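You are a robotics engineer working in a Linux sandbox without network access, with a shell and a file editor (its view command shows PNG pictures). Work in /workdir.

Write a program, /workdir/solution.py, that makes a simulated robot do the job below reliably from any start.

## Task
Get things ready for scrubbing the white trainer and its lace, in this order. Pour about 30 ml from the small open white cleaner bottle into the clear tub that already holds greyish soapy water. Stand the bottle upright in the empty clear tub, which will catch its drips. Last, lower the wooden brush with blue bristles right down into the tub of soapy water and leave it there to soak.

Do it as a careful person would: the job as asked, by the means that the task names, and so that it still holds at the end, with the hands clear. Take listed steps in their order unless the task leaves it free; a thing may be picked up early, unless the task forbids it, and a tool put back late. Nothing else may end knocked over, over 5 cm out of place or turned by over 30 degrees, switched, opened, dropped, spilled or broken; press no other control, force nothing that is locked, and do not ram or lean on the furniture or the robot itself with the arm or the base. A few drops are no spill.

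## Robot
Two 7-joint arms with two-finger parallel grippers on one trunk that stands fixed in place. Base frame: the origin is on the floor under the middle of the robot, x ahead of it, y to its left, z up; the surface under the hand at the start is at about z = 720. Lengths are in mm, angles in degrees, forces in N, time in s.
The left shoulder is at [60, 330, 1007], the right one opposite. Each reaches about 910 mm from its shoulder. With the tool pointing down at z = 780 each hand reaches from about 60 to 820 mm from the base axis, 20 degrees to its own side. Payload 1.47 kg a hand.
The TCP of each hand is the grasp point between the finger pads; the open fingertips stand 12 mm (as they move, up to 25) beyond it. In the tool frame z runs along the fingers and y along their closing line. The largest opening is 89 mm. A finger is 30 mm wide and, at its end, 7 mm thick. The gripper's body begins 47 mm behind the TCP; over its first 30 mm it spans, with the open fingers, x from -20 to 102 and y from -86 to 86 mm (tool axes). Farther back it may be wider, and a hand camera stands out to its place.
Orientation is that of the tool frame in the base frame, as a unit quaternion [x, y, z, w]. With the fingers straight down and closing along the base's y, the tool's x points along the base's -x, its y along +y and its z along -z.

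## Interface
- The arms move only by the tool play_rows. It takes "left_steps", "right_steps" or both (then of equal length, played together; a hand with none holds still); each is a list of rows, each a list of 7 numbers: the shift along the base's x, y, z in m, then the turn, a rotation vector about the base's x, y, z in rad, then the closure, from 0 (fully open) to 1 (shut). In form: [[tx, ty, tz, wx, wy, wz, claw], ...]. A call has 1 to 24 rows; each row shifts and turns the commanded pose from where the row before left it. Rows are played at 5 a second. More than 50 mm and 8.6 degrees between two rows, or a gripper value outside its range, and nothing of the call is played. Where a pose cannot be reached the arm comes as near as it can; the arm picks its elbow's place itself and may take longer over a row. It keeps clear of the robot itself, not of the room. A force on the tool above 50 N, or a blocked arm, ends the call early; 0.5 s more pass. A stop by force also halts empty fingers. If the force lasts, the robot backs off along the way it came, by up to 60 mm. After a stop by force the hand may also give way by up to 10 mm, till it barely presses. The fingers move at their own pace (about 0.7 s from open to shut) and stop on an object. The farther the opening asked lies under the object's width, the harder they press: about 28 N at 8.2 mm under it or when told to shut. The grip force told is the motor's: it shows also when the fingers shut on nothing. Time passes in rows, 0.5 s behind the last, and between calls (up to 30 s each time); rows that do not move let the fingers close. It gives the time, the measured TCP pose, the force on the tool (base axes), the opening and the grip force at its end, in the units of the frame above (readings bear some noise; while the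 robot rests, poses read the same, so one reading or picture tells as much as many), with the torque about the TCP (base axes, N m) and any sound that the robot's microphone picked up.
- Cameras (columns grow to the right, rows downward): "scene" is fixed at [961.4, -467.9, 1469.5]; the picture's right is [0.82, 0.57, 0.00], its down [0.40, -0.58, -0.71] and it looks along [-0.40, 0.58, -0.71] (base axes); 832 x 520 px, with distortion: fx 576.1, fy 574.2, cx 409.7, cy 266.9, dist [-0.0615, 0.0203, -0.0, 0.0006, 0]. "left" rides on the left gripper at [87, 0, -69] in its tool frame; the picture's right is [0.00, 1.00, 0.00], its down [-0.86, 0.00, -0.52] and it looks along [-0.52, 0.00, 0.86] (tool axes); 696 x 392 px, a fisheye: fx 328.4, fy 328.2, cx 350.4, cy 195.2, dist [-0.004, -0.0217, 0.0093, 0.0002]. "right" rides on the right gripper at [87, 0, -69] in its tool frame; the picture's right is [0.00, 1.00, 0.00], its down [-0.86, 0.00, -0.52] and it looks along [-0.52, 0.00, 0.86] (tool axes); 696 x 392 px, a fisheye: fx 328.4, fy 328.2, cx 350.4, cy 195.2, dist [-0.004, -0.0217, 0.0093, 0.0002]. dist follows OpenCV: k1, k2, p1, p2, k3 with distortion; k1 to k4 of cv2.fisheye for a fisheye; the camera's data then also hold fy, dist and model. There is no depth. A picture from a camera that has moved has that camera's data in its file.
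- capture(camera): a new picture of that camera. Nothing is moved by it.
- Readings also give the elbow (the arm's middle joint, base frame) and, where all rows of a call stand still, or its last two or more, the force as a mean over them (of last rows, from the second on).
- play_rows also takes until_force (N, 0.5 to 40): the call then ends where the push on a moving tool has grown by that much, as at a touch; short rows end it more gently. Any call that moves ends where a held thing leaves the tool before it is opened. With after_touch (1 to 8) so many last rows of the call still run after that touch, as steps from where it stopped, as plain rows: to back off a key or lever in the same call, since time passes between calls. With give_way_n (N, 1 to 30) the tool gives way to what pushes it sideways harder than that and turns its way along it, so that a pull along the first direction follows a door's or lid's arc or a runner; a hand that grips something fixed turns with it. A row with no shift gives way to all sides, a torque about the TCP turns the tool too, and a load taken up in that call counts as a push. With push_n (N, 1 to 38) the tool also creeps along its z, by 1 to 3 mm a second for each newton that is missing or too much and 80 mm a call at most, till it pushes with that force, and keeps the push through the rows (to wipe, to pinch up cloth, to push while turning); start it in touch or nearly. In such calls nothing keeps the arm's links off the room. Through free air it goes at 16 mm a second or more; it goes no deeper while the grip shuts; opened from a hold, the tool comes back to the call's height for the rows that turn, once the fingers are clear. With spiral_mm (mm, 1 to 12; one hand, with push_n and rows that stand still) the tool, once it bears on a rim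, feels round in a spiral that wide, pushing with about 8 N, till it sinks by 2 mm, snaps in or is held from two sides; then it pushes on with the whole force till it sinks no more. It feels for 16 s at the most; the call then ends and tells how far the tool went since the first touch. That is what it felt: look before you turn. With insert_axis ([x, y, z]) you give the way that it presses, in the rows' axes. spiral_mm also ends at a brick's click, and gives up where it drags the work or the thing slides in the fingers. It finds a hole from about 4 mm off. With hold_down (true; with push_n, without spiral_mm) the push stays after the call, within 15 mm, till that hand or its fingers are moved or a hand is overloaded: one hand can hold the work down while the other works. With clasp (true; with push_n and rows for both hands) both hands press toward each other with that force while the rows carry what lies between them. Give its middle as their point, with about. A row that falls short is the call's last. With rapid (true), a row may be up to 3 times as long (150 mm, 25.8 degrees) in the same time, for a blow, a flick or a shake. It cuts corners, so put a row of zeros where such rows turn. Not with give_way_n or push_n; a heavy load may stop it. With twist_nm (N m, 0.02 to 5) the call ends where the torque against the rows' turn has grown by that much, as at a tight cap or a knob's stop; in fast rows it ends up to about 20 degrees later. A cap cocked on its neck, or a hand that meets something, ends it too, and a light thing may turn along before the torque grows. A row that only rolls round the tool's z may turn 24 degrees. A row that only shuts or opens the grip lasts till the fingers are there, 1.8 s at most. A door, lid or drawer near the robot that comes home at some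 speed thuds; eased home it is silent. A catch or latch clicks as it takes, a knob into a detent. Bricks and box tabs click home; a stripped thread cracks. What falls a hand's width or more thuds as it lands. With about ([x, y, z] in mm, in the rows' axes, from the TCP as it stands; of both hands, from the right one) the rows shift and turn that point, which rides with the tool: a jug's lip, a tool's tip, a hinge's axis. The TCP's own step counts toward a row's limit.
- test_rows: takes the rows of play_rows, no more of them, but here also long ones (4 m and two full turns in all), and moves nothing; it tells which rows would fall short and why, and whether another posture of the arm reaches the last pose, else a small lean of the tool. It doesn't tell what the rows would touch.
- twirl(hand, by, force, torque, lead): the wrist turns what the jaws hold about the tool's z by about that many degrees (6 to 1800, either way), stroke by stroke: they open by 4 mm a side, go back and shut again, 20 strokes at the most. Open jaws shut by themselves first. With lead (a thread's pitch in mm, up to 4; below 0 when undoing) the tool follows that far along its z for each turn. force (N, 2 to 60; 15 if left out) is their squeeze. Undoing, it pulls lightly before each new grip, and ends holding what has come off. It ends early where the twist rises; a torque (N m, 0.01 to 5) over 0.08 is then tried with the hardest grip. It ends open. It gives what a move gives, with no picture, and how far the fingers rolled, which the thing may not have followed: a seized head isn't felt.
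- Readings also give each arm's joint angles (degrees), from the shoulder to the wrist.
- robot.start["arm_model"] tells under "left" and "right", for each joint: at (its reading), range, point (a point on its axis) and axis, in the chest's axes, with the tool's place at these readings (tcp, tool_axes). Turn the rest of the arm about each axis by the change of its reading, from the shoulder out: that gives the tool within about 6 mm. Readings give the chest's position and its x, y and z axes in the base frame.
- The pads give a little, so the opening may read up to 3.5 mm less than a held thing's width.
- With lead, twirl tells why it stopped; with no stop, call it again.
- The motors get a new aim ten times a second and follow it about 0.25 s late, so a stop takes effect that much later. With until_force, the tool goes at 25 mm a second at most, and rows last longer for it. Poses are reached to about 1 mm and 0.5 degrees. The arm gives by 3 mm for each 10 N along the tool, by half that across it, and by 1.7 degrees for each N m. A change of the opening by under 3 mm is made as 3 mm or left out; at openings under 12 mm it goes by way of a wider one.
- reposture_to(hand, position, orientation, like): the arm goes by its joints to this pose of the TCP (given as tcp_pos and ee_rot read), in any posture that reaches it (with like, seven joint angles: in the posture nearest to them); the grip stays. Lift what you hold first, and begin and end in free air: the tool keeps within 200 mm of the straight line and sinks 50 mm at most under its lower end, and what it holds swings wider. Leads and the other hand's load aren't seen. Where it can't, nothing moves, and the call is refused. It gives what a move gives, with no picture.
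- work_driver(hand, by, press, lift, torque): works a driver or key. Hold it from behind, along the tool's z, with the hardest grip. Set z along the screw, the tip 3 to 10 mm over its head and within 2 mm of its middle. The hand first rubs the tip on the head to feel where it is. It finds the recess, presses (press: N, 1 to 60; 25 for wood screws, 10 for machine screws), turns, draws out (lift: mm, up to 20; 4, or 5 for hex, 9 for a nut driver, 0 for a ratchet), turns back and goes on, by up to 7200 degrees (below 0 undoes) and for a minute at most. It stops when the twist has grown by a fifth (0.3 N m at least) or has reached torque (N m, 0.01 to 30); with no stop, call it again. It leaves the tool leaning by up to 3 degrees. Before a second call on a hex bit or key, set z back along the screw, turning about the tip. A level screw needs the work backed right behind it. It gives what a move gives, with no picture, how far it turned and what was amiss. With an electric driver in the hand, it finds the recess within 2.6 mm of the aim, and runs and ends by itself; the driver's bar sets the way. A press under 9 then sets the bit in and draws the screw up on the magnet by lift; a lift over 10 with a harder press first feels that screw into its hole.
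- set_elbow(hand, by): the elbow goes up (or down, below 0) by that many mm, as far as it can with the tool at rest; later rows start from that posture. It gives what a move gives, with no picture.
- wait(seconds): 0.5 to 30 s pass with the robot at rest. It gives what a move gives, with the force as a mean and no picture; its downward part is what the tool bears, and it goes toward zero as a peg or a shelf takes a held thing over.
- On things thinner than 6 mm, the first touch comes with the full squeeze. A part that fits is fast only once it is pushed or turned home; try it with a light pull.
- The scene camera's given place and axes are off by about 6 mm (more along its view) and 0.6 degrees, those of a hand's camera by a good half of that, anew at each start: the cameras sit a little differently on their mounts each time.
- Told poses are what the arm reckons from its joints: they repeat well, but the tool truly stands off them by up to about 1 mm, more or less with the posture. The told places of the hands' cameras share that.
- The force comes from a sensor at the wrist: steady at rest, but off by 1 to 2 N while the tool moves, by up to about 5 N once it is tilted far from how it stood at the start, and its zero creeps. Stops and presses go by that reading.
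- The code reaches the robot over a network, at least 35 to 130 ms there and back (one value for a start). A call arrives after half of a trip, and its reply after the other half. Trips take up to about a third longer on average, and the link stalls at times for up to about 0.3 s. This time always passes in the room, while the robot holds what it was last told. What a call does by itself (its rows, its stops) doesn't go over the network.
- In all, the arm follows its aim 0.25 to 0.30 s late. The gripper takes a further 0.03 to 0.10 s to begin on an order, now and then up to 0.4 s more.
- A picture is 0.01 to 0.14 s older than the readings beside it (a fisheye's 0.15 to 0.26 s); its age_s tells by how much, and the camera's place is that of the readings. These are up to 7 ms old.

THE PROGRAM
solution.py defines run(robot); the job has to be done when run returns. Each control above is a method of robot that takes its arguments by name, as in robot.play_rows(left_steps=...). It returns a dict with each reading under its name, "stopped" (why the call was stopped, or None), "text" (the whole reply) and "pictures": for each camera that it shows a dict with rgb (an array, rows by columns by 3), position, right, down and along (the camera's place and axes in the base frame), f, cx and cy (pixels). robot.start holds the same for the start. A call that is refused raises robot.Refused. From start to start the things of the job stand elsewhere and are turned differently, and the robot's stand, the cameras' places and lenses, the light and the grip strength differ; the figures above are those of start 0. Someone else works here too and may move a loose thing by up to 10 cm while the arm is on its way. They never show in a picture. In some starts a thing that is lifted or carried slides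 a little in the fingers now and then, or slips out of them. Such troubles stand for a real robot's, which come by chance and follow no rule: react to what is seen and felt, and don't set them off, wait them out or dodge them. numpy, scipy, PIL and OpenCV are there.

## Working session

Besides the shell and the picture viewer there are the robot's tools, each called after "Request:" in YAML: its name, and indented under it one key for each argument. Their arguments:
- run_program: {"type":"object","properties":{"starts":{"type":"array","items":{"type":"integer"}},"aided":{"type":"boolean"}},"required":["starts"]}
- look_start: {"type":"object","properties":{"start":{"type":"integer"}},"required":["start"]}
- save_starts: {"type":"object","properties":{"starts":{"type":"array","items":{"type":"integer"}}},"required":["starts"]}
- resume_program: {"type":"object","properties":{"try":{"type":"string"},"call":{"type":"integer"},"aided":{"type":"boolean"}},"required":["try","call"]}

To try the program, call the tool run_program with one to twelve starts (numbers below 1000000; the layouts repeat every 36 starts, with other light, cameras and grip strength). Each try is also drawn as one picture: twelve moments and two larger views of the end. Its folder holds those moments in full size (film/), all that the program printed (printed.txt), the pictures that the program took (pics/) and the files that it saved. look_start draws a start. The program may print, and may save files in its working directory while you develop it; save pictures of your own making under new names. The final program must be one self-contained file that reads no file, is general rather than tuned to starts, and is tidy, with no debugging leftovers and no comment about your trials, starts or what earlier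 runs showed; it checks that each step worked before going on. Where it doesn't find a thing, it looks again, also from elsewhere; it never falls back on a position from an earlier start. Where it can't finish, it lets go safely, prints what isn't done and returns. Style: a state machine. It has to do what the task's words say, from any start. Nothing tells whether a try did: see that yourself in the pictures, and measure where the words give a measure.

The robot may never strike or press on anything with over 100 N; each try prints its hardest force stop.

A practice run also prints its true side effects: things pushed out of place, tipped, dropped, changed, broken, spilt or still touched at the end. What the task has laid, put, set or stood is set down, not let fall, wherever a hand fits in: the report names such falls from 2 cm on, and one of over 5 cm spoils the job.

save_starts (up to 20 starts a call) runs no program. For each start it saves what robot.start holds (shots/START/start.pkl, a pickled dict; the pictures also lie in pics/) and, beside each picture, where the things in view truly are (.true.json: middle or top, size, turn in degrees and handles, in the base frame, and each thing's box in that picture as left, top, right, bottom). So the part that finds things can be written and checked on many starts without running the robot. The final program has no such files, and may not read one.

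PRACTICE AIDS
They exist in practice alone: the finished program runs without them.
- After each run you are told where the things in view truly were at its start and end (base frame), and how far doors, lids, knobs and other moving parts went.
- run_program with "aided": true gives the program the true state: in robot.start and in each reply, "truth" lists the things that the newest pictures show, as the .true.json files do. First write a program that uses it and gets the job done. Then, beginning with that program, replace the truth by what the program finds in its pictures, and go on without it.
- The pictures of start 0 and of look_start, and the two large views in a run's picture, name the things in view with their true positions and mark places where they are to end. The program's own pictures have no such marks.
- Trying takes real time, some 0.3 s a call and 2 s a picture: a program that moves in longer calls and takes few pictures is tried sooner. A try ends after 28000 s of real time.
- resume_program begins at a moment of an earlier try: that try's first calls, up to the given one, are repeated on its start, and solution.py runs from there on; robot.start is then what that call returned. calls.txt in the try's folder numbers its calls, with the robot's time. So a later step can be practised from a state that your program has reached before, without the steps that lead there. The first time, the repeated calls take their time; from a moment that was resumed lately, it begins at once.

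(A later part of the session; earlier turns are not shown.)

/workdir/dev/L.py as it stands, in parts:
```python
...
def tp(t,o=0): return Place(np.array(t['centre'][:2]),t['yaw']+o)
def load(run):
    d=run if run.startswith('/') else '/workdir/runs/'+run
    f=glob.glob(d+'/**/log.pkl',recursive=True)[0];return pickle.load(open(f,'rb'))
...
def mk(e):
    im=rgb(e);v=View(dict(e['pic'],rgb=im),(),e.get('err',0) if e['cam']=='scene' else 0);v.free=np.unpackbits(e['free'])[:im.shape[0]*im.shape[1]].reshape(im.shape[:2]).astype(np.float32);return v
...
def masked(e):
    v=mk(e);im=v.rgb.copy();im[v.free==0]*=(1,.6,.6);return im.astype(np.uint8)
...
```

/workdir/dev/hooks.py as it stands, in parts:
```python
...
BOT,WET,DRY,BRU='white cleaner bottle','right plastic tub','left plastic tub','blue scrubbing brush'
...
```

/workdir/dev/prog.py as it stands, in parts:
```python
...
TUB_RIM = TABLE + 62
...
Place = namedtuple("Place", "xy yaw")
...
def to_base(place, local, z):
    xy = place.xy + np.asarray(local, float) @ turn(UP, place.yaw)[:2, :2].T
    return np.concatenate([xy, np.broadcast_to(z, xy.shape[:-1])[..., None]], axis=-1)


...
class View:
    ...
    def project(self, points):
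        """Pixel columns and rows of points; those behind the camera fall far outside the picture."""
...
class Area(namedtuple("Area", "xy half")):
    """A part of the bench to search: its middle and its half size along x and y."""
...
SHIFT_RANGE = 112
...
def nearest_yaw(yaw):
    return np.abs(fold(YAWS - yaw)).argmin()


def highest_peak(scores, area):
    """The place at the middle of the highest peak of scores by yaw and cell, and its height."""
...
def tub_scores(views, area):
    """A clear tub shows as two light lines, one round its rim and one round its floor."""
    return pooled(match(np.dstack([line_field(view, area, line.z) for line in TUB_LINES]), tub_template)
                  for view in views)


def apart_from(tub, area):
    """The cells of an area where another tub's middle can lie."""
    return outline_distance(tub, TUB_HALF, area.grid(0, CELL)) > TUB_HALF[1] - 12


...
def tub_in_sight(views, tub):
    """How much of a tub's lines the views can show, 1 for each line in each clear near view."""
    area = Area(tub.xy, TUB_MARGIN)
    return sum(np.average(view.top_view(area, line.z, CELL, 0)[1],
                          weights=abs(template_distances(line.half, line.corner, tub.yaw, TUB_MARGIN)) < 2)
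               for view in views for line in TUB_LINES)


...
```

```bash
cd /workdir && cat src/a_base.py src/b_view.py
```

```text
"""Pour 30 ml of cleaner into the soapy tub, stand the bottle in the empty tub, put the brush in to soak.

Lengths are in mm and angles in degrees, in the robot's base frame.
"""
import functools
import itertools
from collections import Counter, namedtuple

import cv2
import numpy as np
from scipy import ndimage, optimize
from scipy.spatial.transform import Rotation

UP = np.array([0.0, 0.0, 1.0])
TABLE = 720.0

BOTTLE_HEIGHT = 114.0
BOTTLE_RADIUS = 20.0
MOUTH_RADIUS = 11.4
NECK_RADIUS = 10.8
NECK_LENGTH = 16.0
INNER_RADIUS = 18.8
INNER_HEIGHT = 112.0
BOTTLE_GRIP_HEIGHT = 72.0
BRUSH_HALF = np.array([52.0, 22.0])
BRUSH_WOOD_HEIGHT = 16.0
BRUSH_HEIGHT = 34.0
TUB_HALF = np.array([81.0, 56.0])
TUB_FLOOR = TABLE + 4
TUB_RIM = TABLE + 62
WATER_HALF = np.array([67.0, 42.0])
WATER_LEVEL = TABLE + 16

DOSE_ML = 30.0
FULL_OPENING = 89.0
WRIST_REACH = 642.0

# A thing on the table: its middle (x, y) and the heading of its long side.
Place = namedtuple("Place", "xy yaw")


class Trouble(Exception):
    """A step did not work out."""


# ---------------------------------------------------------------- geometry

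def unit(vector):
    return np.asarray(vector, float) / np.linalg.norm(vector)


def at_height(xy, z):
    return np.array([xy[0], xy[1], z], float)


def heading(yaw):
    return np.array([np.cos(np.radians(yaw)), np.sin(np.radians(yaw)), 0.0])


def bearing(vector):
    return np.degrees(np.arctan2(vector[1], vector[0]))


def turn(axis, angle):
    return Rotation.from_rotvec(np.radians(angle) * unit(axis)).as_matrix()


def fold(angle):
    """The angle between two lines, within -90 to 90."""
    return (angle + 90) % 180 - 90


def facing(yaw, pitch):
    """Tool orientation: fingers toward yaw, dipping by pitch, the camera on top."""
    z = np.cos(np.radians(pitch)) * heading(yaw) - np.sin(np.radians(pitch)) * UP
    y = heading(yaw - 90)
    return np.column_stack([np.cross(y, z), y, z])


def to_local(place, points):
    """Coordinates of points along and across a placed thing."""
    return (np.asarray(points)[..., :2] - place.xy) @ turn(UP, place.yaw)[:2, :2]


def to_base(place, local, z):
    xy = place.xy + np.asarray(local, float) @ turn(UP, place.yaw)[:2, :2].T
    return np.concatenate([xy, np.broadcast_to(z, xy.shape[:-1])[..., None]], axis=-1)


def outline_distance(place, half, points):
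    """How far points lie outside (above 0) or inside a placed rectangle."""
    over = np.abs(to_local(place, points)) - half
    return np.linalg.norm(np.maximum(over, 0), axis=-1) + np.minimum(over.max(axis=-1), 0)


def tub_clearance(tub, points):
    """Least distance of points from a tub's walls."""
    return np.hypot(outline_distance(tub, TUB_HALF - 2, points), np.maximum(points[:, 2] - TUB_RIM, 0)).min()


def ring(centre, axis, radius, count=48):
    first = unit(np.cross(axis, [0.3, 0.5, 0.1]))
    angles = np.linspace(0, 2 * np.pi, count, endpoint=False)[:, None]
    return centre + radius * (np.cos(angles) * first + np.sin(angles) * np.cross(axis, first))


def fingertip_reach(opening):
    return 24 - 12 * max(0.0, (opening - 44) / 45) ** 2


@functools.cache
def gripper_outline(opening):
    """Points on the gripper's edges, in the tool frame."""
    half, tip = opening / 2, fingertip_reach(opening)
    finger = [(15, half, tip), (15, half + 7, tip), (15, half + 13, tip - 35), (15, half + 32, tip - 61),
              (15, 58 + 0.32 * opening, -52)]
    body = [(25, 0, -47), (25, 50, -47), (37, 50, -77), (37, 0, -77)]
    edges = [np.linspace(a, b, 6) for part in (finger, body) for a, b in zip(part, part[1:])]
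    points = [np.vstack(edges) * (sx, sy, 1) for sx in (-1, 1) for sy in (-1, 1)]
    plug = list(itertools.product([-57], (-14, 14), (-80, -98, -115)))
    camera = list(itertools.product([104], (-22, 22), (-60, -98)))
    return np.vstack(points + [plug, camera])


# ---------------------------------------------------------------- arms

class Link:
    """The robot and its latest readings."""

    def __init__(self, robot):
        self.robot = robot
        self.readings = robot.start

    def call(self, control, **arguments):
        try:
            self.readings = getattr(self.robot, control)(**arguments)
        except self.robot.Refused as refusal:
            raise Trouble(f"{control} was refused: {refusal}") from refusal
        return self.readings["stopped"]


class Arm:
    """One arm: its kinematics and its moves."""

    ELBOW_UP = np.array([0.0, 30.0, 0.0, 90.0, 0.0, -10.0, 0.0])

    def __init__(self, link, name):
        self.link, self.name = link, name
        self.side = 1 if name == "left" else -1
        self.closure = 1 - self.opening / FULL_OPENING
        self.held_width = None
        start = link.robot.start
        model, chest, axes = start["arm_model"][name], start["chest position"], np.array(start["chest axes"])
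        self.model_angles = np.array(model["at"])
        self.ranges = np.array(model["range"])
        self.joint_points = np.array(model["point"]) @ axes + chest
        self.joint_axes = np.array([unit(axis) for axis in np.array(model["axis"]) @ axes])
        self.model_position = np.array(model["tcp"]) @ axes + chest
        self.model_rotation = Rotation.from_matrix((np.array(model["tool_axes"]) @ axes).T).as_matrix()
        self.shoulder = self.joint_points[1]

    def reading(self, key):
        return np.array(self.link.readings[f"{self.name}_{key}"], float)

    @property
    def position(self):
        return self.reading("tcp_pos")

    @property
    def rotation(self):
        return Rotation.from_quat(self.reading("ee_rot")).as_matrix()

    @property
    def opening(self):
        return float(self.reading("grip_width"))

    def yaw_to(self, xy):
        return bearing(xy[:2] - self.shoulder[:2])

    def distance_to(self, xy):
        return np.linalg.norm(xy[:2] - self.shoulder[:2])

    def reaches(self, position, rotation):
        """Whether the wrist of this pose lies within the stretched arm's length."""
        flange = position - 247 * rotation[:, 2] - self.shoulder
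        along = flange @ rotation[:, 2]
        return np.hypot(along, np.linalg.norm(flange - along * rotation[:, 2]) - 76) <= WRIST_REACH

    def within_reach(self, position, rotation):
        """The position, drawn in toward the shoulder as far as is needed to reach it."""
        inward = -3 * heading(self.yaw_to(position))
        return next((position + count * inward for count in range(100) if self.reaches(position + count * inward, rotation)),
                    position)

    def forward(self, angles):
        """Tool position and rotation, and each joint's point and axis, at these joint angles."""
        turns = Rotation.from_rotvec(self.joint_axes * np.radians(angles - self.model_angles)[:, None]).as_matrix()
        rotation, shift, points, axes = np.eye(3), np.zeros(3), [], []
        for point, axis, joint_turn in zip(self.joint_points, self.joint_axes, turns):
            points.append(rotation @ point + shift)
            axes.append(rotation @ axis)
            shift = shift + rotation @ (point - joint_turn @ point)
            rotation = rotation @ joint_turn
        return rotation @ self.model_position + shift, rotation @ self.model_rotation, np.array(points), np.array(axes)

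    def posture_for(self, position, rotation):
        """Joint angles for a pose, with the elbow up and the arm heading straight for it."""
        angles = self.ELBOW_UP.copy()
        angles[0] = self.yaw_to(position - 200 * rotation[:, 2])
        for _ in range(100):
            now_position, now_rotation, points, axes = self.forward(angles)
            error = np.r_[position - now_position, 200 * Rotation.from_matrix(rotation @ now_rotation.T).as_rotvec()]
            if np.linalg.norm(error) < 0.2:
                break
            jacobian = np.vstack([np.cross(axes, now_position - points).T, 200 * axes.T])
            damping = (25 + 2 * np.linalg.norm(error)) * np.eye(6)
            step = jacobian.T @ np.linalg.solve(jacobian @ jacobian.T + damping, error)
            step *= min(1.0, 0.3 / np.abs(step).max())
            angles = np.clip(angles + np.degrees(step), self.ranges[:, 0] + 3, self.ranges[:, 1] - 3)
        return angles

    def swing_to(self, position, rotation):
        """Go to a pose high over the table by the joints, into a posture that is good to work from."""
        stopped = self.link.call("reposture_to", hand=self.name, position=np.asarray(position, float).tolist(),
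                                 orientation=Rotation.from_matrix(rotation).as_quat().tolist(),
                                 like=self.posture_for(position, rotation).tolist())
        if stopped:
            raise Trouble(f"the {self.name} arm was stopped: {stopped}")

    def play(self, poses, step=45.0, touch=None):
        """Go through poses, by step mm a row at most.

        With touch (N), stop where the hand meets something, and tell whether it did.
        """
        poses = [(self.position, self.rotation)] + list(poses)
        rows = []
        for (last_position, last_rotation), (position, rotation) in zip(poses, poses[1:]):
            shift = position - last_position
            spin = Rotation.from_matrix(rotation @ last_rotation.T).as_rotvec()
            count = int(np.ceil(max(1, np.linalg.norm(shift) / step, np.degrees(np.linalg.norm(spin)) / 7)))
            rows += [[*(np.r_[shift / 1000, spin] / count).tolist(), float(np.clip(self.closure, 0, 1))]] * count
        options = {"until_force": touch} if touch else {}
        for first in range(0, len(rows), 24):
            stopped = self.link.call("play_rows", **{f"{self.name}_steps": rows[first:first + 24]}, **options)
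            if self.held_width and self.opening < self.held_width - 9:
                raise Trouble("the held thing has slipped")
            if stopped and touch and "as was asked" in stopped:
                return True
            if stopped:
                raise Trouble(f"the {self.name} arm was stopped: {stopped}")
        return False

    def move(self, position, rotation=None, step=35.0, touch=None):
        return self.play([(position, self.rotation if rotation is None else rotation)], step, touch)

    def confirm(self, position, rotation, slack=6.0):
        """Make sure that the hand stands where it was sent."""
        twist = np.degrees(Rotation.from_matrix(rotation @ self.rotation.T).magnitude())
        if np.linalg.norm(position - self.position) > slack or twist > 5:
            raise Trouble(f"the {self.name} hand fell short of its aim")

    def rise_to(self, height, step=25.0):
        if self.position[2] < height - 1:
            self.move(self.within_reach(at_height(self.position, height), self.rotation), step=step)

    def lower_onto(self, position, rotation, leeway):
        """Go down to a pose and a little beyond till the load rests; tell whether it does within leeway above it."""
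        touched = (self.move(position + 14 * UP, rotation, step=4, touch=3)
                   or self.move(position - 12 * UP, rotation, step=2, touch=2.5))
        return touched and self.position[2] < position[2] + leeway

    def open_to(self, opening):
        self.held_width = None
        self.closure = 1 - opening / FULL_OPENING
        self.play([(self.position, self.rotation)] * 6)

    def shut_on(self, least, most):
        """Shut the fingers and make sure that they hold something of the right width."""
        self.open_to(0.0)
        if not least <= self.opening <= most:
            raise Trouble(f"the fingers shut to {self.opening:.0f} mm")
        self.held_width = self.opening

    def spheres(self):
        """Middles and radii of balls that cover the arm, to tell what it hides in a picture."""
        position, rotation, points, _ = self.forward(self.reading("joint angles"))
        flange = position - 247 * rotation[:, 2]
        chain = [at_height(self.shoulder, TABLE), self.shoulder, points[3], points[5], flange,
                 position - 100 * rotation[:, 2]]
        links = np.vstack([np.linspace(a, b, 9) for a, b in zip(chain, chain[1:])])
        outline = gripper_outline(self.opening)
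        gripper = self.position + np.vstack([outline, outline * (0, 1, 1)]) @ self.rotation.T
        return [(point, 65.0) for point in links], [(point, 7.0) for point in gripper]


# ---------------------------------------------------------------- pictures

class View:
    """A picture with its camera's geometry and the part of it that the robot does not hide."""

    def __init__(self, picture, hidden_by=(), error=0):
        self.rgb = np.asarray(picture["rgb"], np.float32)
        self.origin = np.array(picture["position"], float) - error
        self.axes = np.array([picture["right"], picture["down"], picture["along"]], float)
        self.focal = np.array([picture["f"], picture.get("fy", picture["f"])])
        self.centre = np.array([picture["cx"], picture["cy"]])
        self.distortion = np.array(picture.get("dist", np.zeros(5)), float)
        self.fisheye = picture.get("model") == "fisheye"
        self.free = self.free_mask(hidden_by)

    def project(self, points):
        """Pixel columns and rows of points; those behind the camera fall far outside the picture."""
        x, y, z = np.moveaxis((np.asarray(points, float) - self.origin) @ self.axes.T, -1, 0)
        k = self.distortion
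        ahead = z > 0.3 * np.hypot(x, y)
        z = np.where(ahead, z, 1.0)
        if self.fisheye:
            radius = np.hypot(x, y) + 1e-9
            angle = np.arctan2(radius, z)
            gain = angle * np.polyval([k[3], k[2], k[1], k[0], 1], angle ** 2) / radius
            u, v = x * gain, y * gain
        else:
            x, y = x / z, y / z
            square = x * x + y * y
            gain = np.polyval([k[4], k[1], k[0], 1], square)
            u = x * gain + 2 * k[2] * x * y + k[3] * (square + 2 * x * x)
            v = y * gain + 2 * k[3] * x * y + k[2] * (square + 2 * y * y)
        return np.where(ahead[..., None], np.stack([u, v], axis=-1) * self.focal + self.centre, -1e4)

    def free_mask(self, spheres):
        free = np.ones(self.rgb.shape[:2], np.uint8)
        if self.fisheye:
            rows, columns = np.indices(free.shape)
            free[np.hypot(columns - self.centre[0], rows - self.centre[1]) > 1.04 * self.focal[0]] = 0
        for middle, radius in spheres:
            distance = np.linalg.norm(middle - self.origin)
            column, row = self.project(middle)
            if distance > 2.5 * radius and max(abs(column), abs(row)) < 3000:
                cv2.circle(free, (int(column), int(row)), int(self.focal[0] * radius / distance) + 2, 0, -1)
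        return free.astype(np.float32)

    def sample(self, image, points):
        """Values of an image of this view at points in space, 0 outside it."""
        pixels = self.project(points).astype(np.float32)
        grid = pixels.reshape(-1, pixels.shape[-2], 2)
        return cv2.remap(image, grid, None, cv2.INTER_LINEAR).reshape(pixels.shape[:-1] + image.shape[2:])

    def top_view(self, area, z, cell, margin):
        """Log colours on a level grid over an area, and how well each point of it is seen, from 0 to 1."""
        points = area.grid(z, cell, margin)
        rays = self.origin - points
        pixels_per_mm = self.focal[0] * rays[..., 2] / (rays ** 2).sum(axis=-1)
        seen = self.sample(np.dstack([self.rgb, self.free]), points)
        free = cv2.erode((seen[..., 3] > 0.99).astype(np.float32), np.ones((5, 5)))
        return np.log(seen[..., :3] + 10), (free * np.clip(pixels_per_mm, 0, 1)).astype(np.float32)


class Area(namedtuple("Area", "xy half")):
    """A part of the bench to search: its middle and its half size along x and y."""

    def grid(self, z, cell, margin=0):
        x, y = (middle + np.arange(-half - margin, half + margin + cell / 2, cell)
                for middle, half in zip(self.xy, np.broadcast_to(self.half, 2)))
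        return np.stack(np.meshgrid(x, y, [z], indexing="ij"), axis=-1)[:, :, 0]
```

```bash
cd /workdir && cat src/c0_things.py src/c_find.py; cat dev/L.py; cat build.sh; cat dev/hooks.py
```

```text
# ---------------------------------------------------------------- things on the bench

CELL = 2
YAWS = np.arange(0, 180, 4)
BENCH = Area((710, -40), (290, 440))
SHIFT_RANGE = 112

# A rounded rectangle: its height, half size and corner radius.
Outline = namedtuple("Outline", "z half corner")
TUB_LINES = (Outline(TUB_RIM, (83, 58), 22), Outline(TUB_FLOOR, (68.5, 43.5), 11))
TUB_MARGIN = 100
BRUSH_MARGIN = 64


def template_distances(half, corner, yaw, margin):
    """For the cells of a template, how far they lie outside a turned rounded rectangle."""
    cells = Area((0, 0), margin).grid(0, CELL)
    return outline_distance(Place(np.zeros(2), yaw), np.subtract(half, corner), cells) - corner


def match(field, template):
    """How well a template fits a field, for each yaw and each cell."""
    return np.array([cv2.matchTemplate(np.float32(field), template(yaw), cv2.TM_CCORR) for yaw in YAWS])


def pooled(scores):
    """The sum of several views' scores, each widened by as much as the cameras may disagree."""
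    return sum(0.3 * score + 0.7 * ndimage.maximum_filter(score, (1, 5, 5)) for score in scores)


def nearest_yaw(yaw):
    return np.abs(fold(YAWS - yaw)).argmin()


def highest_peak(scores, area):
    """The place at the middle of the highest peak of scores by yaw and cell, and its height."""
    cells = area.grid(0, CELL)[..., :2]
    top = scores.max()
    summit = cells[np.unravel_index(scores.argmax(), scores.shape)[1:]]
    near = np.linalg.norm(cells - summit, axis=-1) < 12
    weights = np.maximum(scores[:, near] - top + 0.1 * abs(top) + 1e-6, 1e-12)
    yaw = np.angle(weights.sum(axis=1) @ np.exp(2j * np.radians(YAWS[:len(scores)])), deg=True) / 2
    return Place(np.average(cells[near], axis=0, weights=weights.sum(axis=0)), yaw), top


def against_bench(colour, weight):
    """Log colours less the bench's own."""
    return colour - (np.median(colour[weight > 0], axis=0) if weight.any() else 0)


def line_field(view, area, z):
    """Thin light lines at a height, as vectors that turn by twice the lines' direction."""
    colour, weight = view.top_view(area, z, 1, TUB_MARGIN)
    light = cv2.GaussianBlur(colour.mean(axis=2), (0, 0), 1.3)
    xx, xy, yy = (cv2.Sobel(light, -1, order, 2 - order) / 4 for order in (0, 1, 2))
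    colour = cv2.blur(against_bench(colour, weight), (5, 5))
    plain = cv2.erode(np.uint8((colour.min(axis=2) > -0.5) & (np.ptp(colour, axis=2) < 0.25)), np.ones((9, 9)))
    field = np.dstack([yy - xx, -2 * xy]) * ((xx + yy < 0) * (weight > 0) * plain)[..., None]
    field = cv2.GaussianBlur(field, (0, 0), 2.2)
    return (field * (weight / (np.linalg.norm(field, axis=2) + 0.0006))[..., None])[::CELL, ::CELL]


@functools.cache
def tub_template(yaw):
    layers = []
    for line in TUB_LINES:
        distances = template_distances(line.half, line.corner, yaw, TUB_MARGIN)
        normal = np.arctan2(*np.gradient(distances)[::-1])
        strength = np.exp(-(distances / 1.5) ** 2 / 2)
        layers += [part(2 * normal) * strength / strength.sum() for part in (np.cos, np.sin)]
    return np.float32(np.dstack(layers))


def tub_scores(views, area):
    """A clear tub shows as two light lines, one round its rim and one round its floor."""
    return pooled(match(np.dstack([line_field(view, area, line.z) for line in TUB_LINES]), tub_template)
                  for view in views)


def apart_from(tub, area):
    """The cells of an area where another tub's middle can lie."""
    return outline_distance(tub, TUB_HALF, area.grid(0, CELL)) > TUB_HALF[1] - 12


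def wetness(views, tub):
    """Soapy water is greyer than the bench and darkens it round the tub's floor; this tells by how much."""
    area = Area(tub.xy, 110)
    distances = outline_distance(tub, WATER_HALF, area.grid(0, CELL))
    total = count = 0
    for view in views:
        colour, weight = view.top_view(area, WATER_LEVEL, CELL, 0)
        bands = [(weight > 0) & (low < distances) & (distances < high) for low, high in ((-50, -4), (3, 11), (22, 36))]
        if min(band.sum() for band in bands) > 200:
            inside, shade, bench = (np.median(colour[band], axis=0) for band in bands)
            share = weight[bands[0]].sum()
            total += share * (np.mean(bench - shade) + 3 * (inside - bench) @ (-1, 0, 1))
            count += share
    return total / max(count, 1)


def tub_in_sight(views, tub):
    """How much of a tub's lines the views can show, 1 for each line in each clear near view."""
    area = Area(tub.xy, TUB_MARGIN)
    return sum(np.average(view.top_view(area, line.z, CELL, 0)[1],
                          weights=abs(template_distances(line.half, line.corner, tub.yaw, TUB_MARGIN)) < 2)
               for view in views for line in TUB_LINES)


@functools.cache
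def brush_template(yaw):
    inside = 1 / (1 + np.exp(template_distances(BRUSH_HALF, 6, yaw, BRUSH_MARGIN) / 3))
    return np.float32(inside / inside.sum())


def brush_scores(views, area):
    """The brush shows as a dark block with tufts of blue, bordered by wood."""
    field = 0
    for view in views:
        colour, weight = view.top_view(area, TABLE + 26, CELL, BRUSH_MARGIN)
        red, green, blue = np.moveaxis(against_bench(colour, weight), -1, 0)
        tufts = (blue - red > 0.3) & (blue - green > 0.25) & (red < -0.7) & (red < green + 0.2)
        bristles = (cv2.blur(np.float32(tufts), (7, 7)) > 0.06) & (green < -0.6) & (red < green + 0.6)
        colour, _ = view.top_view(area, TABLE + 12, CELL, BRUSH_MARGIN)
        red, green, blue = np.moveaxis(against_bench(colour, weight), -1, 0)
        wood = (green - blue > 0.12) & (red - green > 0.1) & (red - green < 0.6)
        field = field + weight ** 2 * (np.maximum(1.4 * bristles, 0.9 * wood) - 0.4)
    return match(field, brush_template)


def bottle_scores(views, area):
    """The standing bottle shows as a dark grey disc in a light ring, at the height of its mouth."""
    margin, scores = 16, []
    for view in views:
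        colour, weight = view.top_view(area, TABLE + BOTTLE_HEIGHT + 1, 1, margin)
        colour = cv2.GaussianBlur(against_bench(colour, weight), (0, 0), 0.7)
        light, tint = colour.mean(axis=2), np.ptp(colour, axis=2)

        def at(image, radius, angle):
            row, column = np.rint(margin + radius * heading(angle)[:2]).astype(int)
            return image[row:row + len(image) - 2 * margin:CELL, column:column + image.shape[1] - 2 * margin:CELL]

        votes = []
        for angle in range(0, 360, 20):
            inner, outer = at(light, 8.5, angle), np.maximum(at(light, 11.5, angle), at(light, 13, angle))
            vote = np.minimum.reduce([(outer - inner - 0.1) / 0.25, (outer + 0.4) / 0.25,
                                      (0.55 - at(tint, 6, angle)) / 0.1])
            votes.append(np.clip(vote, -1, 1) * (at(weight, 8.5, angle) > 0))
        scores.append(np.maximum(np.mean(votes, axis=0), 0)[None] ** 3 * np.sqrt(at(weight, 0, 0)))
    return pooled(scores)


def find_bottle(views, area):
    place, score = highest_peak(bottle_scores(views, area), area)
    if score < 0.25:
        raise Trouble("the bottle is not seen standing")
    return place.xy


def find_brush(views, area):
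    place, score = highest_peak(brush_scores(views, area), area)
    if score < 0.2:
        raise Trouble("the brush is not seen")
    return place


def find_tubs(views):
    """The tub of soapy water and the empty tub."""
    scores, tubs = tub_scores(views, BENCH), {}
    for _ in range(4):
        tub, score = highest_peak(scores, BENCH)
        if score > max(1.0, 0.33 * tub_in_sight(views, tub)):
            tubs.setdefault(wetness(views, tub) > 0.115, tub)
        if len(tubs) == 2:
            return tubs[True], tubs[False]
        scores = scores * apart_from(tub, BENCH)
    raise Trouble("the two tubs are not both seen")


def follow_tub(views, tub, other):
    """The tub itself if it still stands there, else its new place."""
    area = Area(tub.xy, SHIFT_RANGE)
    scores = tub_scores(views, area) * apart_from(other, area)
    place, score = highest_peak(scores, area)
    here = scores[nearest_yaw(tub.yaw), SHIFT_RANGE // CELL, SHIFT_RANGE // CELL]
    if here > 0.78 * score:
        place, score = tub, here
    if score < max(0.2, 0.27 * tub_in_sight(views, place)):
        raise Trouble("the tub is not seen")
    return place


def camera_error(view, tubs):
    """How far from their known places a far camera shows the tubs."""
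    scores = sum(tub_scores([view], Area(tub.xy, 28))[[nearest_yaw(tub.yaw)]] for tub in tubs)
    offset, score = highest_peak(scores, Area((0, 0), 28))
    return at_height(offset.xy, 0) * (score > 0.4)


# ---------------------------------------------------------------- the held bottle

def polish(score, start, scale):
    """The nearby maximum of a score."""
    simplex = start + np.eye(len(start) + 1, len(start)) * scale
    fit = optimize.minimize(lambda x: -score(x), start, method="Nelder-Mead",
                            options={"initial_simplex": simplex, "xatol": 0.03, "fatol": 1e-3})
    return fit.x, -fit.fun


def find_mouth(view, guess, axis):
    """Middle of a near bottle's mouth, from the bright rim round its dark inside; None if that is not seen."""
    light = np.log(cv2.GaussianBlur(view.rgb.mean(axis=2), (0, 0), 0.7) + 10)
    rings = np.array([ring(np.zeros(3), axis, MOUTH_RADIUS + offset) for offset in (0, -1.2, 1.2)])

    def contrast(middles):
        rim, inner, outer = np.moveaxis(view.sample(light, middles[..., None, None, :] + rings), -2, 0)
        shown = np.minimum(inner, outer) > 2
        return (shown * (np.tanh(3 * (rim - inner)) + np.tanh(6 * np.minimum(rim - outer, rim - inner)))).mean(axis=-1)

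    across = unit(np.cross(axis, np.cross(view.axes[0], axis)))
    steps = np.array(list(itertools.product(np.arange(-7, 7.1, 0.7), np.arange(-18, 18.1, 0.7), range(-42, 10, 3))))
    middles = guess + steps @ np.array([across, np.cross(axis, across), axis])
    scores = np.concatenate([contrast(part) for part in np.array_split(middles, 8)])
    middle, score = polish(contrast, middles[scores.argmax()], 0.5)
    return middle if score > 0.6 else None


def look_into_bottle(view, mouth, axis, hinge, play):
    """Ml of cleaner in the nearly upright bottle (None if no level shows), and the bottle's true axis.

    Two rings show through the mouth: where the teal cleaner meets the wall, and the edge of the dark bottom, which
    refraction lifts by a quarter of the depth. They tell the level unless it is shallow or seen from straight above.
    The axis may be off by up to play degrees about the hinge.
    """
    colour = np.log(cv2.GaussianBlur(view.rgb, (0, 0), 0.8) + 10)
    features = np.dstack([colour.mean(axis=2), colour[..., 1] - colour[..., 0]])
    spokes = ring(np.zeros(3), axis, 1.0, 60)

    def edge(lift, levels, pivot, lean):
        """How much darker and greener it is just inside a ring than outside, where the neck shows it."""
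        rotation = turn(hinge, pivot) @ turn(np.cross(axis, hinge), lean)
        now_axis, outward = rotation @ axis, spokes @ rotation.T
        depths = np.reshape(levels, (-1, 1, 1)) * now_axis[2] - INNER_RADIUS * outward[:, 2:]
        rise = depths / now_axis[2] * now_axis if lift == 1 else lift * depths * UP
        points = mouth - INNER_HEIGHT * now_axis + INNER_RADIUS * outward + rise
        outer, inner = points + 0.7 * outward, points - 0.7 * outward
        shown = 1.0
        for depth in (0, NECK_LENGTH):
            middle, rays = mouth - depth * now_axis, outer - view.origin
            crossing = view.origin + rays * ((middle - view.origin) @ now_axis / (rays @ now_axis))[..., None]
            shown = shown * np.clip(NECK_RADIUS - 0.1 - np.linalg.norm(crossing - middle, axis=-1), 0, 0.5) * 2
        step = view.sample(features, inner) - view.sample(features, outer)
        return -shown * step[..., 0], shown * step[..., 1]

    def agreement(levels, pivot, lean):
        darker, greener = edge(1, levels, pivot, lean)
        surface = np.tanh(greener / 0.07) + 0.5 * np.tanh(darker / 0.2)
        darker, greener = edge(0.25, levels, pivot, lean)
        floor = np.tanh(darker / 0.25) - 0.5 * np.tanh(np.maximum(greener, 0) / 0.07)
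        return (surface + floor).sum(axis=1) - 2 * (pivot / play) ** 2 - lean ** 2

    levels, pivots = np.arange(1.0, 80.0), np.arange(-play, play + 0.1, 0.25)
    scores = np.array([agreement(levels, pivot, 0) for pivot in pivots])
    row, column = np.unravel_index(scores.argmax(), scores.shape)
    (level, pivot, lean), score = polish(lambda x: agreement(*x)[0], np.array([levels[column], pivots[row], 0]),
                                         (1.0, 0.2, 0.3))
    if score < 8:
        raise Trouble("the inside of the bottle is not made out")
    _, greener = edge(1, level, pivot, lean)
    teal = greener.any() and np.median(greener[greener != 0]) > 0.026
    true_axis = turn(hinge, pivot) @ axis
    seen_aslant = np.linalg.norm(np.cross(view.origin - mouth, true_axis)) > 8.5
    return np.pi * INNER_RADIUS ** 2 * level / 1000 if teal and seen_aslant and level > 10 else None, true_axis
import sys;sys.path.insert(0,'/workdir/dev')
from prog import *
import pickle,glob,os
from lib import label,grid,BOT,WET,DRY,BRU
def tp(t,o=0): return Place(np.array(t['centre'][:2]),t['yaw']+o)
def load(run):
    d=run if run.startswith('/') else '/workdir/runs/'+run
    f=glob.glob(d+'/**/log.pkl',recursive=True)[0];return pickle.load(open(f,'rb'))
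def rgb(e): return cv2.imdecode(e['png'],1)[...,::-1]
def mk(e):
    im=rgb(e);v=View(dict(e['pic'],rgb=im),(),e.get('err',0) if e['cam']=='scene' else 0);v.free=np.unpackbits(e['free'])[:im.shape[0]*im.shape[1]].reshape(im.shape[:2]).astype(np.float32);return v
def pose(e,h=None):
    h=h or e['arm'];return np.array(e['read'][h+'_tcp_pos']),Rotation.from_quat(e['read'][h+'_ee_rot']).as_matrix()
def tilt(e): return np.degrees(np.arccos((pose(e)[1]@e['held'][1])[2]))
def masked(e):
    v=mk(e);im=v.rgb.copy();im[v.free==0]*=(1,.6,.6);return im.astype(np.uint8)
def crop(e,k=2.5,gain=1.3):
    v=mk(e);p,R=pose(e);u=v.project(p+R@e['held'][0])
    c=cv2.getRectSubPix(v.rgb,(110,110),tuple(u));c=cv2.resize(c,None,fx=k,fy=k,interpolation=cv2.INTER_CUBIC)
    return label(np.clip(c*gain,0,255).astype(np.uint8),f'{tilt(e):.1f}')
def tilt(e): return np.degrees(np.arccos(np.clip((pose(e)[1]@e['held'][1])[2],-1,1)))
def crop(e,k=2.5,gain=1.2):
    v=mk(e);c=cv2.resize(v.rgb[220:350,280:410],None,fx=k,fy=k,interpolation=cv2.INTER_CUBIC)
    return label(np.clip(c*gain,0,255).astype(np.uint8),f'{tilt(e):.1f}/{e["truth"][BOT]["tilt"]}')
#!/bin/sh
# build.sh final | Aided | Dev | <file with extra hooks>
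cd /workdir; cat src/a_base.py src/b_view.py src/c0_things.py src/c_find.py src/d_job.py > dev/prog.py
case $1 in
 final) cp dev/prog.py solution.py;;
 Aided|Dev) cat dev/prog.py dev/hooks.py > solution.py; echo "JOB=$1" >> solution.py;;
 *) cat dev/prog.py dev/hooks.py $1 > solution.py;;
esac
python -c "import ast;ast.parse(open('/workdir/solution.py').read())"


# ======== development hooks (not part of the final program)
import pickle, sys, traceback
BOT,WET,DRY,BRU='white cleaner bottle','right plastic tub','left plastic tub','blue scrubbing brush'
class Spy:
    def __init__(s,robot):
        s.r=robot;s.start=robot.start;s.Refused=robot.Refused;s.truth={};s.log=[];s.moves=[];s.last=robot.start;s.note(robot.start)
    def note(s,r):
        for t in r.get('truth') or []: s.truth[t['name']]=t
    def __getattr__(s,n):
        def f(**k):
            r=getattr(s.r,n)(**k);s.note(r)
            if n!='capture':
                s.last=r;s.moves.append((n,[x.name for x in traceback.extract_stack()[-6:-2]],{a:b for a,b in r.items() if a not in('pictures','truth','arm_model')}))
            return r
        return f
def tplace(t,off=0): return Place(np.array(t['centre'][:2]),t['yaw']+off)
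class Dev(Job):
    def view(s,camera):
        spy=s.link.robot
        spheres=s.held_bottle.spheres() if s.held_bottle else []
        for arm in s.arms:
            l,g=arm.spheres();spheres+=g if arm.name==camera else l+g
        pic=spy.capture(camera=camera)['pictures'][camera];v=View(pic,spheres,s.scene_error if camera=='scene' else 0)
        hb=s.held_bottle
        spy.log.append(dict(cam=camera,stack=[x.name for x in traceback.extract_stack()[-6:-1]],pic={a:b for a,b in pic.items() if a!='rgb'},
            png=cv2.imencode('.png',np.ascontiguousarray(pic['rgb'][...,::-1]),[16,1])[1],free=np.packbits(v.free>0),truth=dict(spy.truth),call=len(spy.moves)+len(spy.log)+1,
            read={a:b for a,b in spy.last.items() if a not in('pictures','truth','arm_model','text')},arm=s.arm.name,err=s.scene_error,
            held=hb and (hb.mouth.copy(),hb.axis.copy()),belief=(s.bottle,s.brush and tuple(s.brush),s.wet_tub and tuple(s.wet_tub),s.dry_tub and tuple(s.dry_tub))))
        return v
    def bring_bottle_to(s,xy):
        t,c=Job.bring_bottle_to(s,xy);s.doses.append((s.last_tilt and round(float(s.last_tilt),1),round(float(c),1)));return t,c
def run(robot):
    spy=Spy(robot);j=JOB(spy);j.doses=[]
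    try: j.run()
    finally:
        print([round(float(x),1) for x in j.full_readings],j.doses)
        pickle.dump((spy.log,spy.moves,j.doses),open('log.pkl','wb'))
```

```bash
cd /workdir && cat runs/018_start62/printed.txt; ls runs/018_start62; wc -l runs/018_start62/calls.txt
```

```text
stand_bottle: the left hand fell short of its aim
survey: the two tubs are not both seen
stand_bottle: the left hand fell short of its aim
Done: about 26 ml poured, the bottle stands in the empty tub, the brush soaks.
[46.7, 45.0] [(None, 45.9), (96.2, 19.7), (96.2, 20.6), (96.2, 21.4), (96.2, 21.6), (96.2, 23.1), (96.2, 22.0), (96.2, 21.7), (96.2, 22.6)]
calls.txt
film
film.png
log.pkl
pics
printed.txt
solution.py
249 runs/018_start62/calls.txt
```

```bash
cd /workdir/dev && ../build.sh Dev && python -c "
from L import *
log,moves,doses=load('018_start62')
for i,(c,st,r) in enumerate(moves):
    if 'stand_bottle' in st or 'put_back' in st:
        print(i,c,st[-3:],np.round(r['left_tcp_pos']),np.round(r['left_joint angles']),r['stopped'] and r['stopped'][:80], '|', [l for l in r['text'].split('\n') if 'short' in l or 'reach' in l][:1])
" | cut -c1-420
```

```text
36 play_rows ['stand_bottle', 'move', 'play'] [ 684. -230.  887.] [ 44.  59.   0.  71.  14.  -7. -13.] None | []
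37 wait ['stand_bottle', 'look_here', 'look'] [ 684. -230.  887.] [ 44.  59.   0.  71.  14.  -7. -13.] None | []
38 play_rows ['rise_to', 'move', 'play'] [ 684. -230.  924.] [ 44.  54.  -2.  72.  14.  -3. -12.] None | []
43 play_rows ['stand_bottle', 'move', 'play'] [ 744. -250.  920.] [42. 80. -7. 26. 11. 18. -4.] None | ['left hand out of reach, approached as far as the arm can: row 1 (row 1: the arm is stretched; short by 3.0 mm and 0.0 degrees)']
44 play_rows ['rise_to', 'move', 'play'] [ 737. -244.  925.] [43. 70. -6. 42. 13. 10. -8.] None | []
45 play_rows ['put_back', 'move', 'play'] [852. 132. 924.] [ 15.  50.   1.  80.  14.  -7. -14.] None | []
46 play_rows ['lower_onto', 'move', 'play'] [852. 132. 832.] [ 13.  61.   5.  77.  12. -15. -14.] None | []
47 play_rows ['lower_onto', 'move', 'play'] [852. 132. 808.] [ 13.  64.   5.  75.  11. -17. -14.] None | []
48 play_rows ['lower_onto', 'move', 'play'] [853. 132. 792.] [ 12.  67.   6.  73.  11. -18. -14.] stopped in row 11 (left hand): the force on the tool changed by as much as was a | []
49 play_rows ['let_go', 'open_to', 'play'] [852. 133. 792.] [ 12.  67.   6.  73.  11. -18. -14.] None | []
60 play_rows ['let_go', 'open_to', 'play'] [650. 245. 980.] [-20.  13.  23. 139. -18. -35.   4.] None | []
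85 play_rows ['stand_bottle', 'move', 'play'] [ 685. -231.  886.] [43. 58. -1. 70.  7. -3. -6.] None | []
86 wait ['stand_bottle', 'look_here', 'look'] [ 684. -232.  886.] [43. 58. -1. 70.  7. -3. -6.] None | []
87 play_rows ['rise_to', 'move', 'play'] [ 685. -232.  924.] [44. 54. -2. 70.  7.  0. -5.] None | []
92 play_rows ['stand_bottle', 'move', 'play'] [ 743. -248.  919.] [41. 78. -4. 28.  6. 19. -2.] None | ['left hand out of reach, approached as far as the arm can: row 2 (row 2: the arm is stretched; short by 33.0 mm and 0.0 degrees)']
93 play_rows ['rise_to', 'move', 'play'] [ 739. -244.  926.] [41. 72. -1. 39.  1. 14. -0.] None | []
94 play_rows ['put_back', 'move', 'play'] [843. 135. 924.] [14. 47. -0. 83.  3. -6. -3.] None | []
95 play_rows ['lower_onto', 'move', 'play'] [844. 140. 831.] [ 13.  58.   1.  81.   2. -14.  -3.] None | []
96 play_rows ['lower_onto', 'move', 'play'] [844. 141. 807.] [ 13.  62.   1.  79.   2. -16.  -3.] None | []
97 play_rows ['lower_onto', 'move', 'play'] [845. 139. 793.] [ 13.  64.   1.  77.   2. -16.  -3.] stopped in row 10 (left hand): the force on the tool changed by as much as was a | []
98 play_rows ['let_go', 'open_to', 'play'] [844. 139. 793.] [ 12.  64.   2.  78.   2. -16.  -3.] None | []
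124 play_rows ['stand_bottle', 'move', 'play'] [ 682. -228.  884.] [43. 58. -1. 72.  6. -4. -5.] None | []
125 wait ['stand_bottle', 'look_here', 'look'] [ 682. -228.  885.] [43. 57. -1. 72.  6. -4. -5.] None | []
126 play_rows ['lower_onto', 'move', 'play'] [ 681. -226.  815.] [42. 66.  0. 68.  5. -8. -5.] None | []
127 play_rows ['lower_onto', 'move', 'play'] [ 682. -228.  796.] [ 42.  69.   0.  66.   5. -10.  -5.] stopped in row 13 (left hand): the force on the tool changed by as much as was a | []
128 play_rows ['let_go', 'open_to', 'play'] [ 681. -227.  796.] [ 42.  69.   0.  66.   5. -10.  -5.] None | []
130 wait ['stand_bottle', 'look_here', 'look'] [ 682. -227.  885.] [43. 57. -1. 72.  5. -4. -4.] None | []
```

View /workdir/runs/018_start62/film.png

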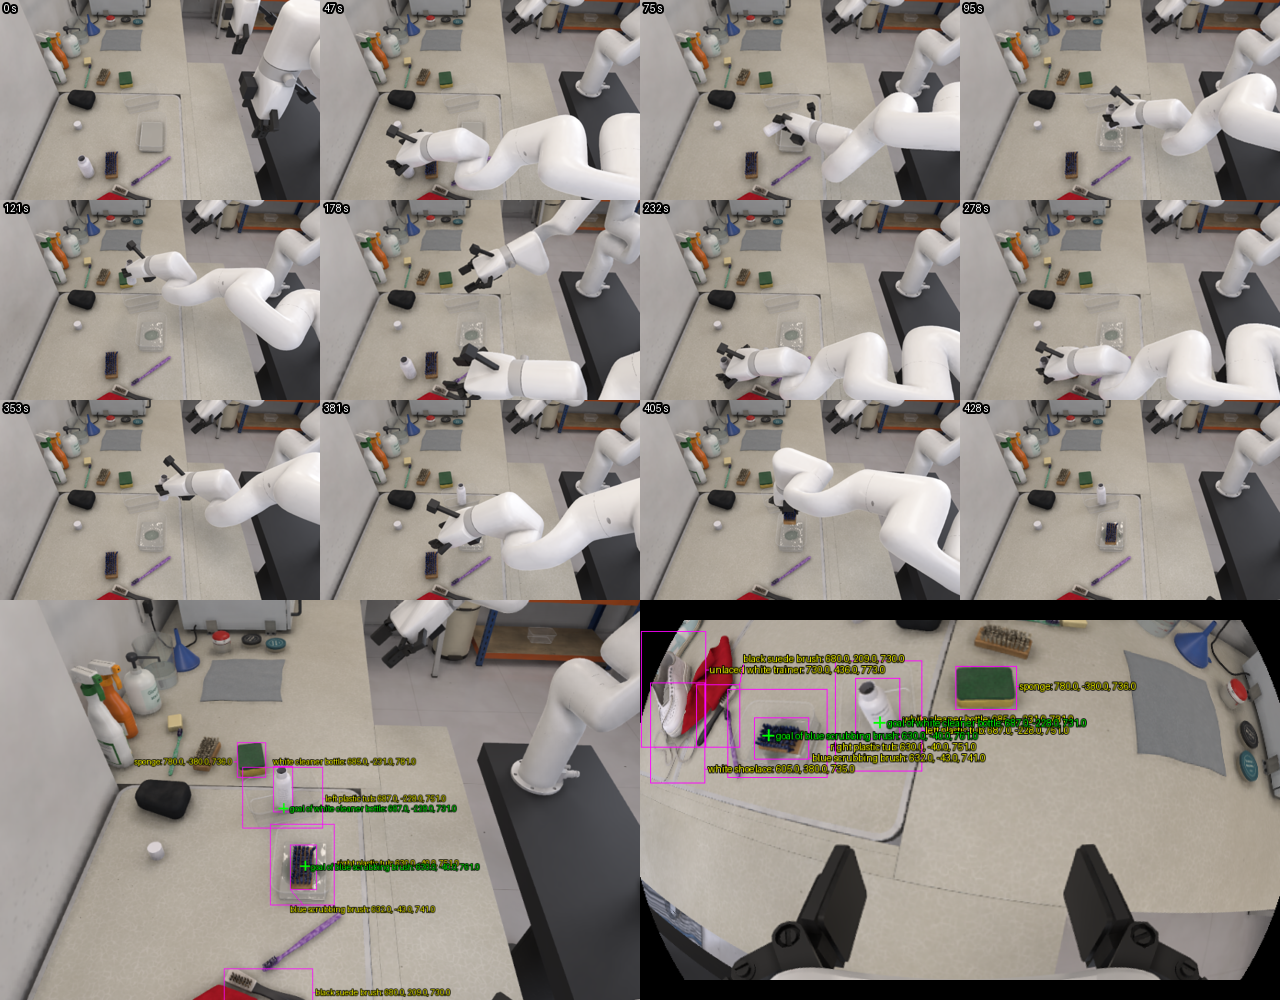

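```bash
cd /workdir/dev && cat > t_62.py <<'E'
from L import *
log,moves,doses=load(sys.argv[1])
ims=[]
for i,e in enumerate(log):
    if 'stand_bottle' in e['stack'] and e['cam']!='scene':
        vs=[mk(e),mk(log[i+1])]
        tub=Place(*e['belief'][3]);other=Place(*e['belief'][2]);t=tp(e['truth'][DRY])
        area=Area(tub.xy,SHIFT_RANGE)
        sc=tub_scores(vs,area)*apart_from(other,area);pl,s=highest_peak(sc,area)
        here=sc[nearest_yaw(tub.yaw),56,56]
        per=[tub_scores([v],area) for v in vs]
        k=np.unravel_index(sc.argmax(),sc.shape)
        print(i,e['stack'][-3:],'belief',np.round(tub.xy),round(tub.yaw),'true',t.xy,t.yaw,'peak',np.round(pl.xy),round(pl.yaw),'%.2f here %.2f sight %.2f/%.2f'%(s,here,tub_in_sight(vs,pl),tub_in_sight(vs,tub)),[('%.2f/%.2f'%(p[k],p[nearest_yaw(tub.yaw),56,56])) for p in per])
        if len(ims)<6:
            for v,ee in zip(vs,(e,log[i+1])):
                im=masked(ee).copy()
                for P,c in((tub,(0,255,0)),(pl,(255,0,0))):
                    pts=v.project(to_base(P,[(83,58),(83,-58),(-83,-58),(-83,58)],TUB_RIM)).astype(np.int32)
                    for q in pts: cv2.circle(im,tuple(map(int,q)),3,c,-1)
                ims.append(cv2.resize(im,(696,392)) if ee['cam']!='scene' else im[20:412,100:796])
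cv2.imwrite('/workdir/view/a.png',np.vstack([np.hstack(ims[i:i+2]) for i in range(0,6,2)])[...,::-1])
E
python t_62.py 018_start62
```

```text
25 ['stand_bottle', 'look_here', 'look'] belief [ 687. -230.] 19 true [ 687. -228.] 109.0 peak [ 796. -339.] -2 0.56 here 0.39 sight 1.83/0.68 ['0.47/0.02', '0.09/0.38']
55 ['stand_bottle', 'look_here', 'look'] belief [ 688. -230.] 19 true [ 687. -228.] 109.0 peak [ 799. -339.] -1 0.65 here 0.44 sight 1.96/0.76 ['0.56/0.06', '0.10/0.38']
78 ['stand_bottle', 'look_here', 'look'] belief [ 687. -229.] 19 true [ 687. -228.] 109.0 peak [ 798. -339.] -2 0.60 here 0.47 sight 1.92/0.77 ['0.51/0.09', '0.09/0.37']
80 ['stand_bottle', 'look_here', 'look'] belief [ 687. -229.] 19 true [ 687. -228.] 109.0 peak [ 688. -229.] 18 0.83 here 0.83 sight 1.38/1.35 ['0.49/0.49', '0.34/0.34']
```

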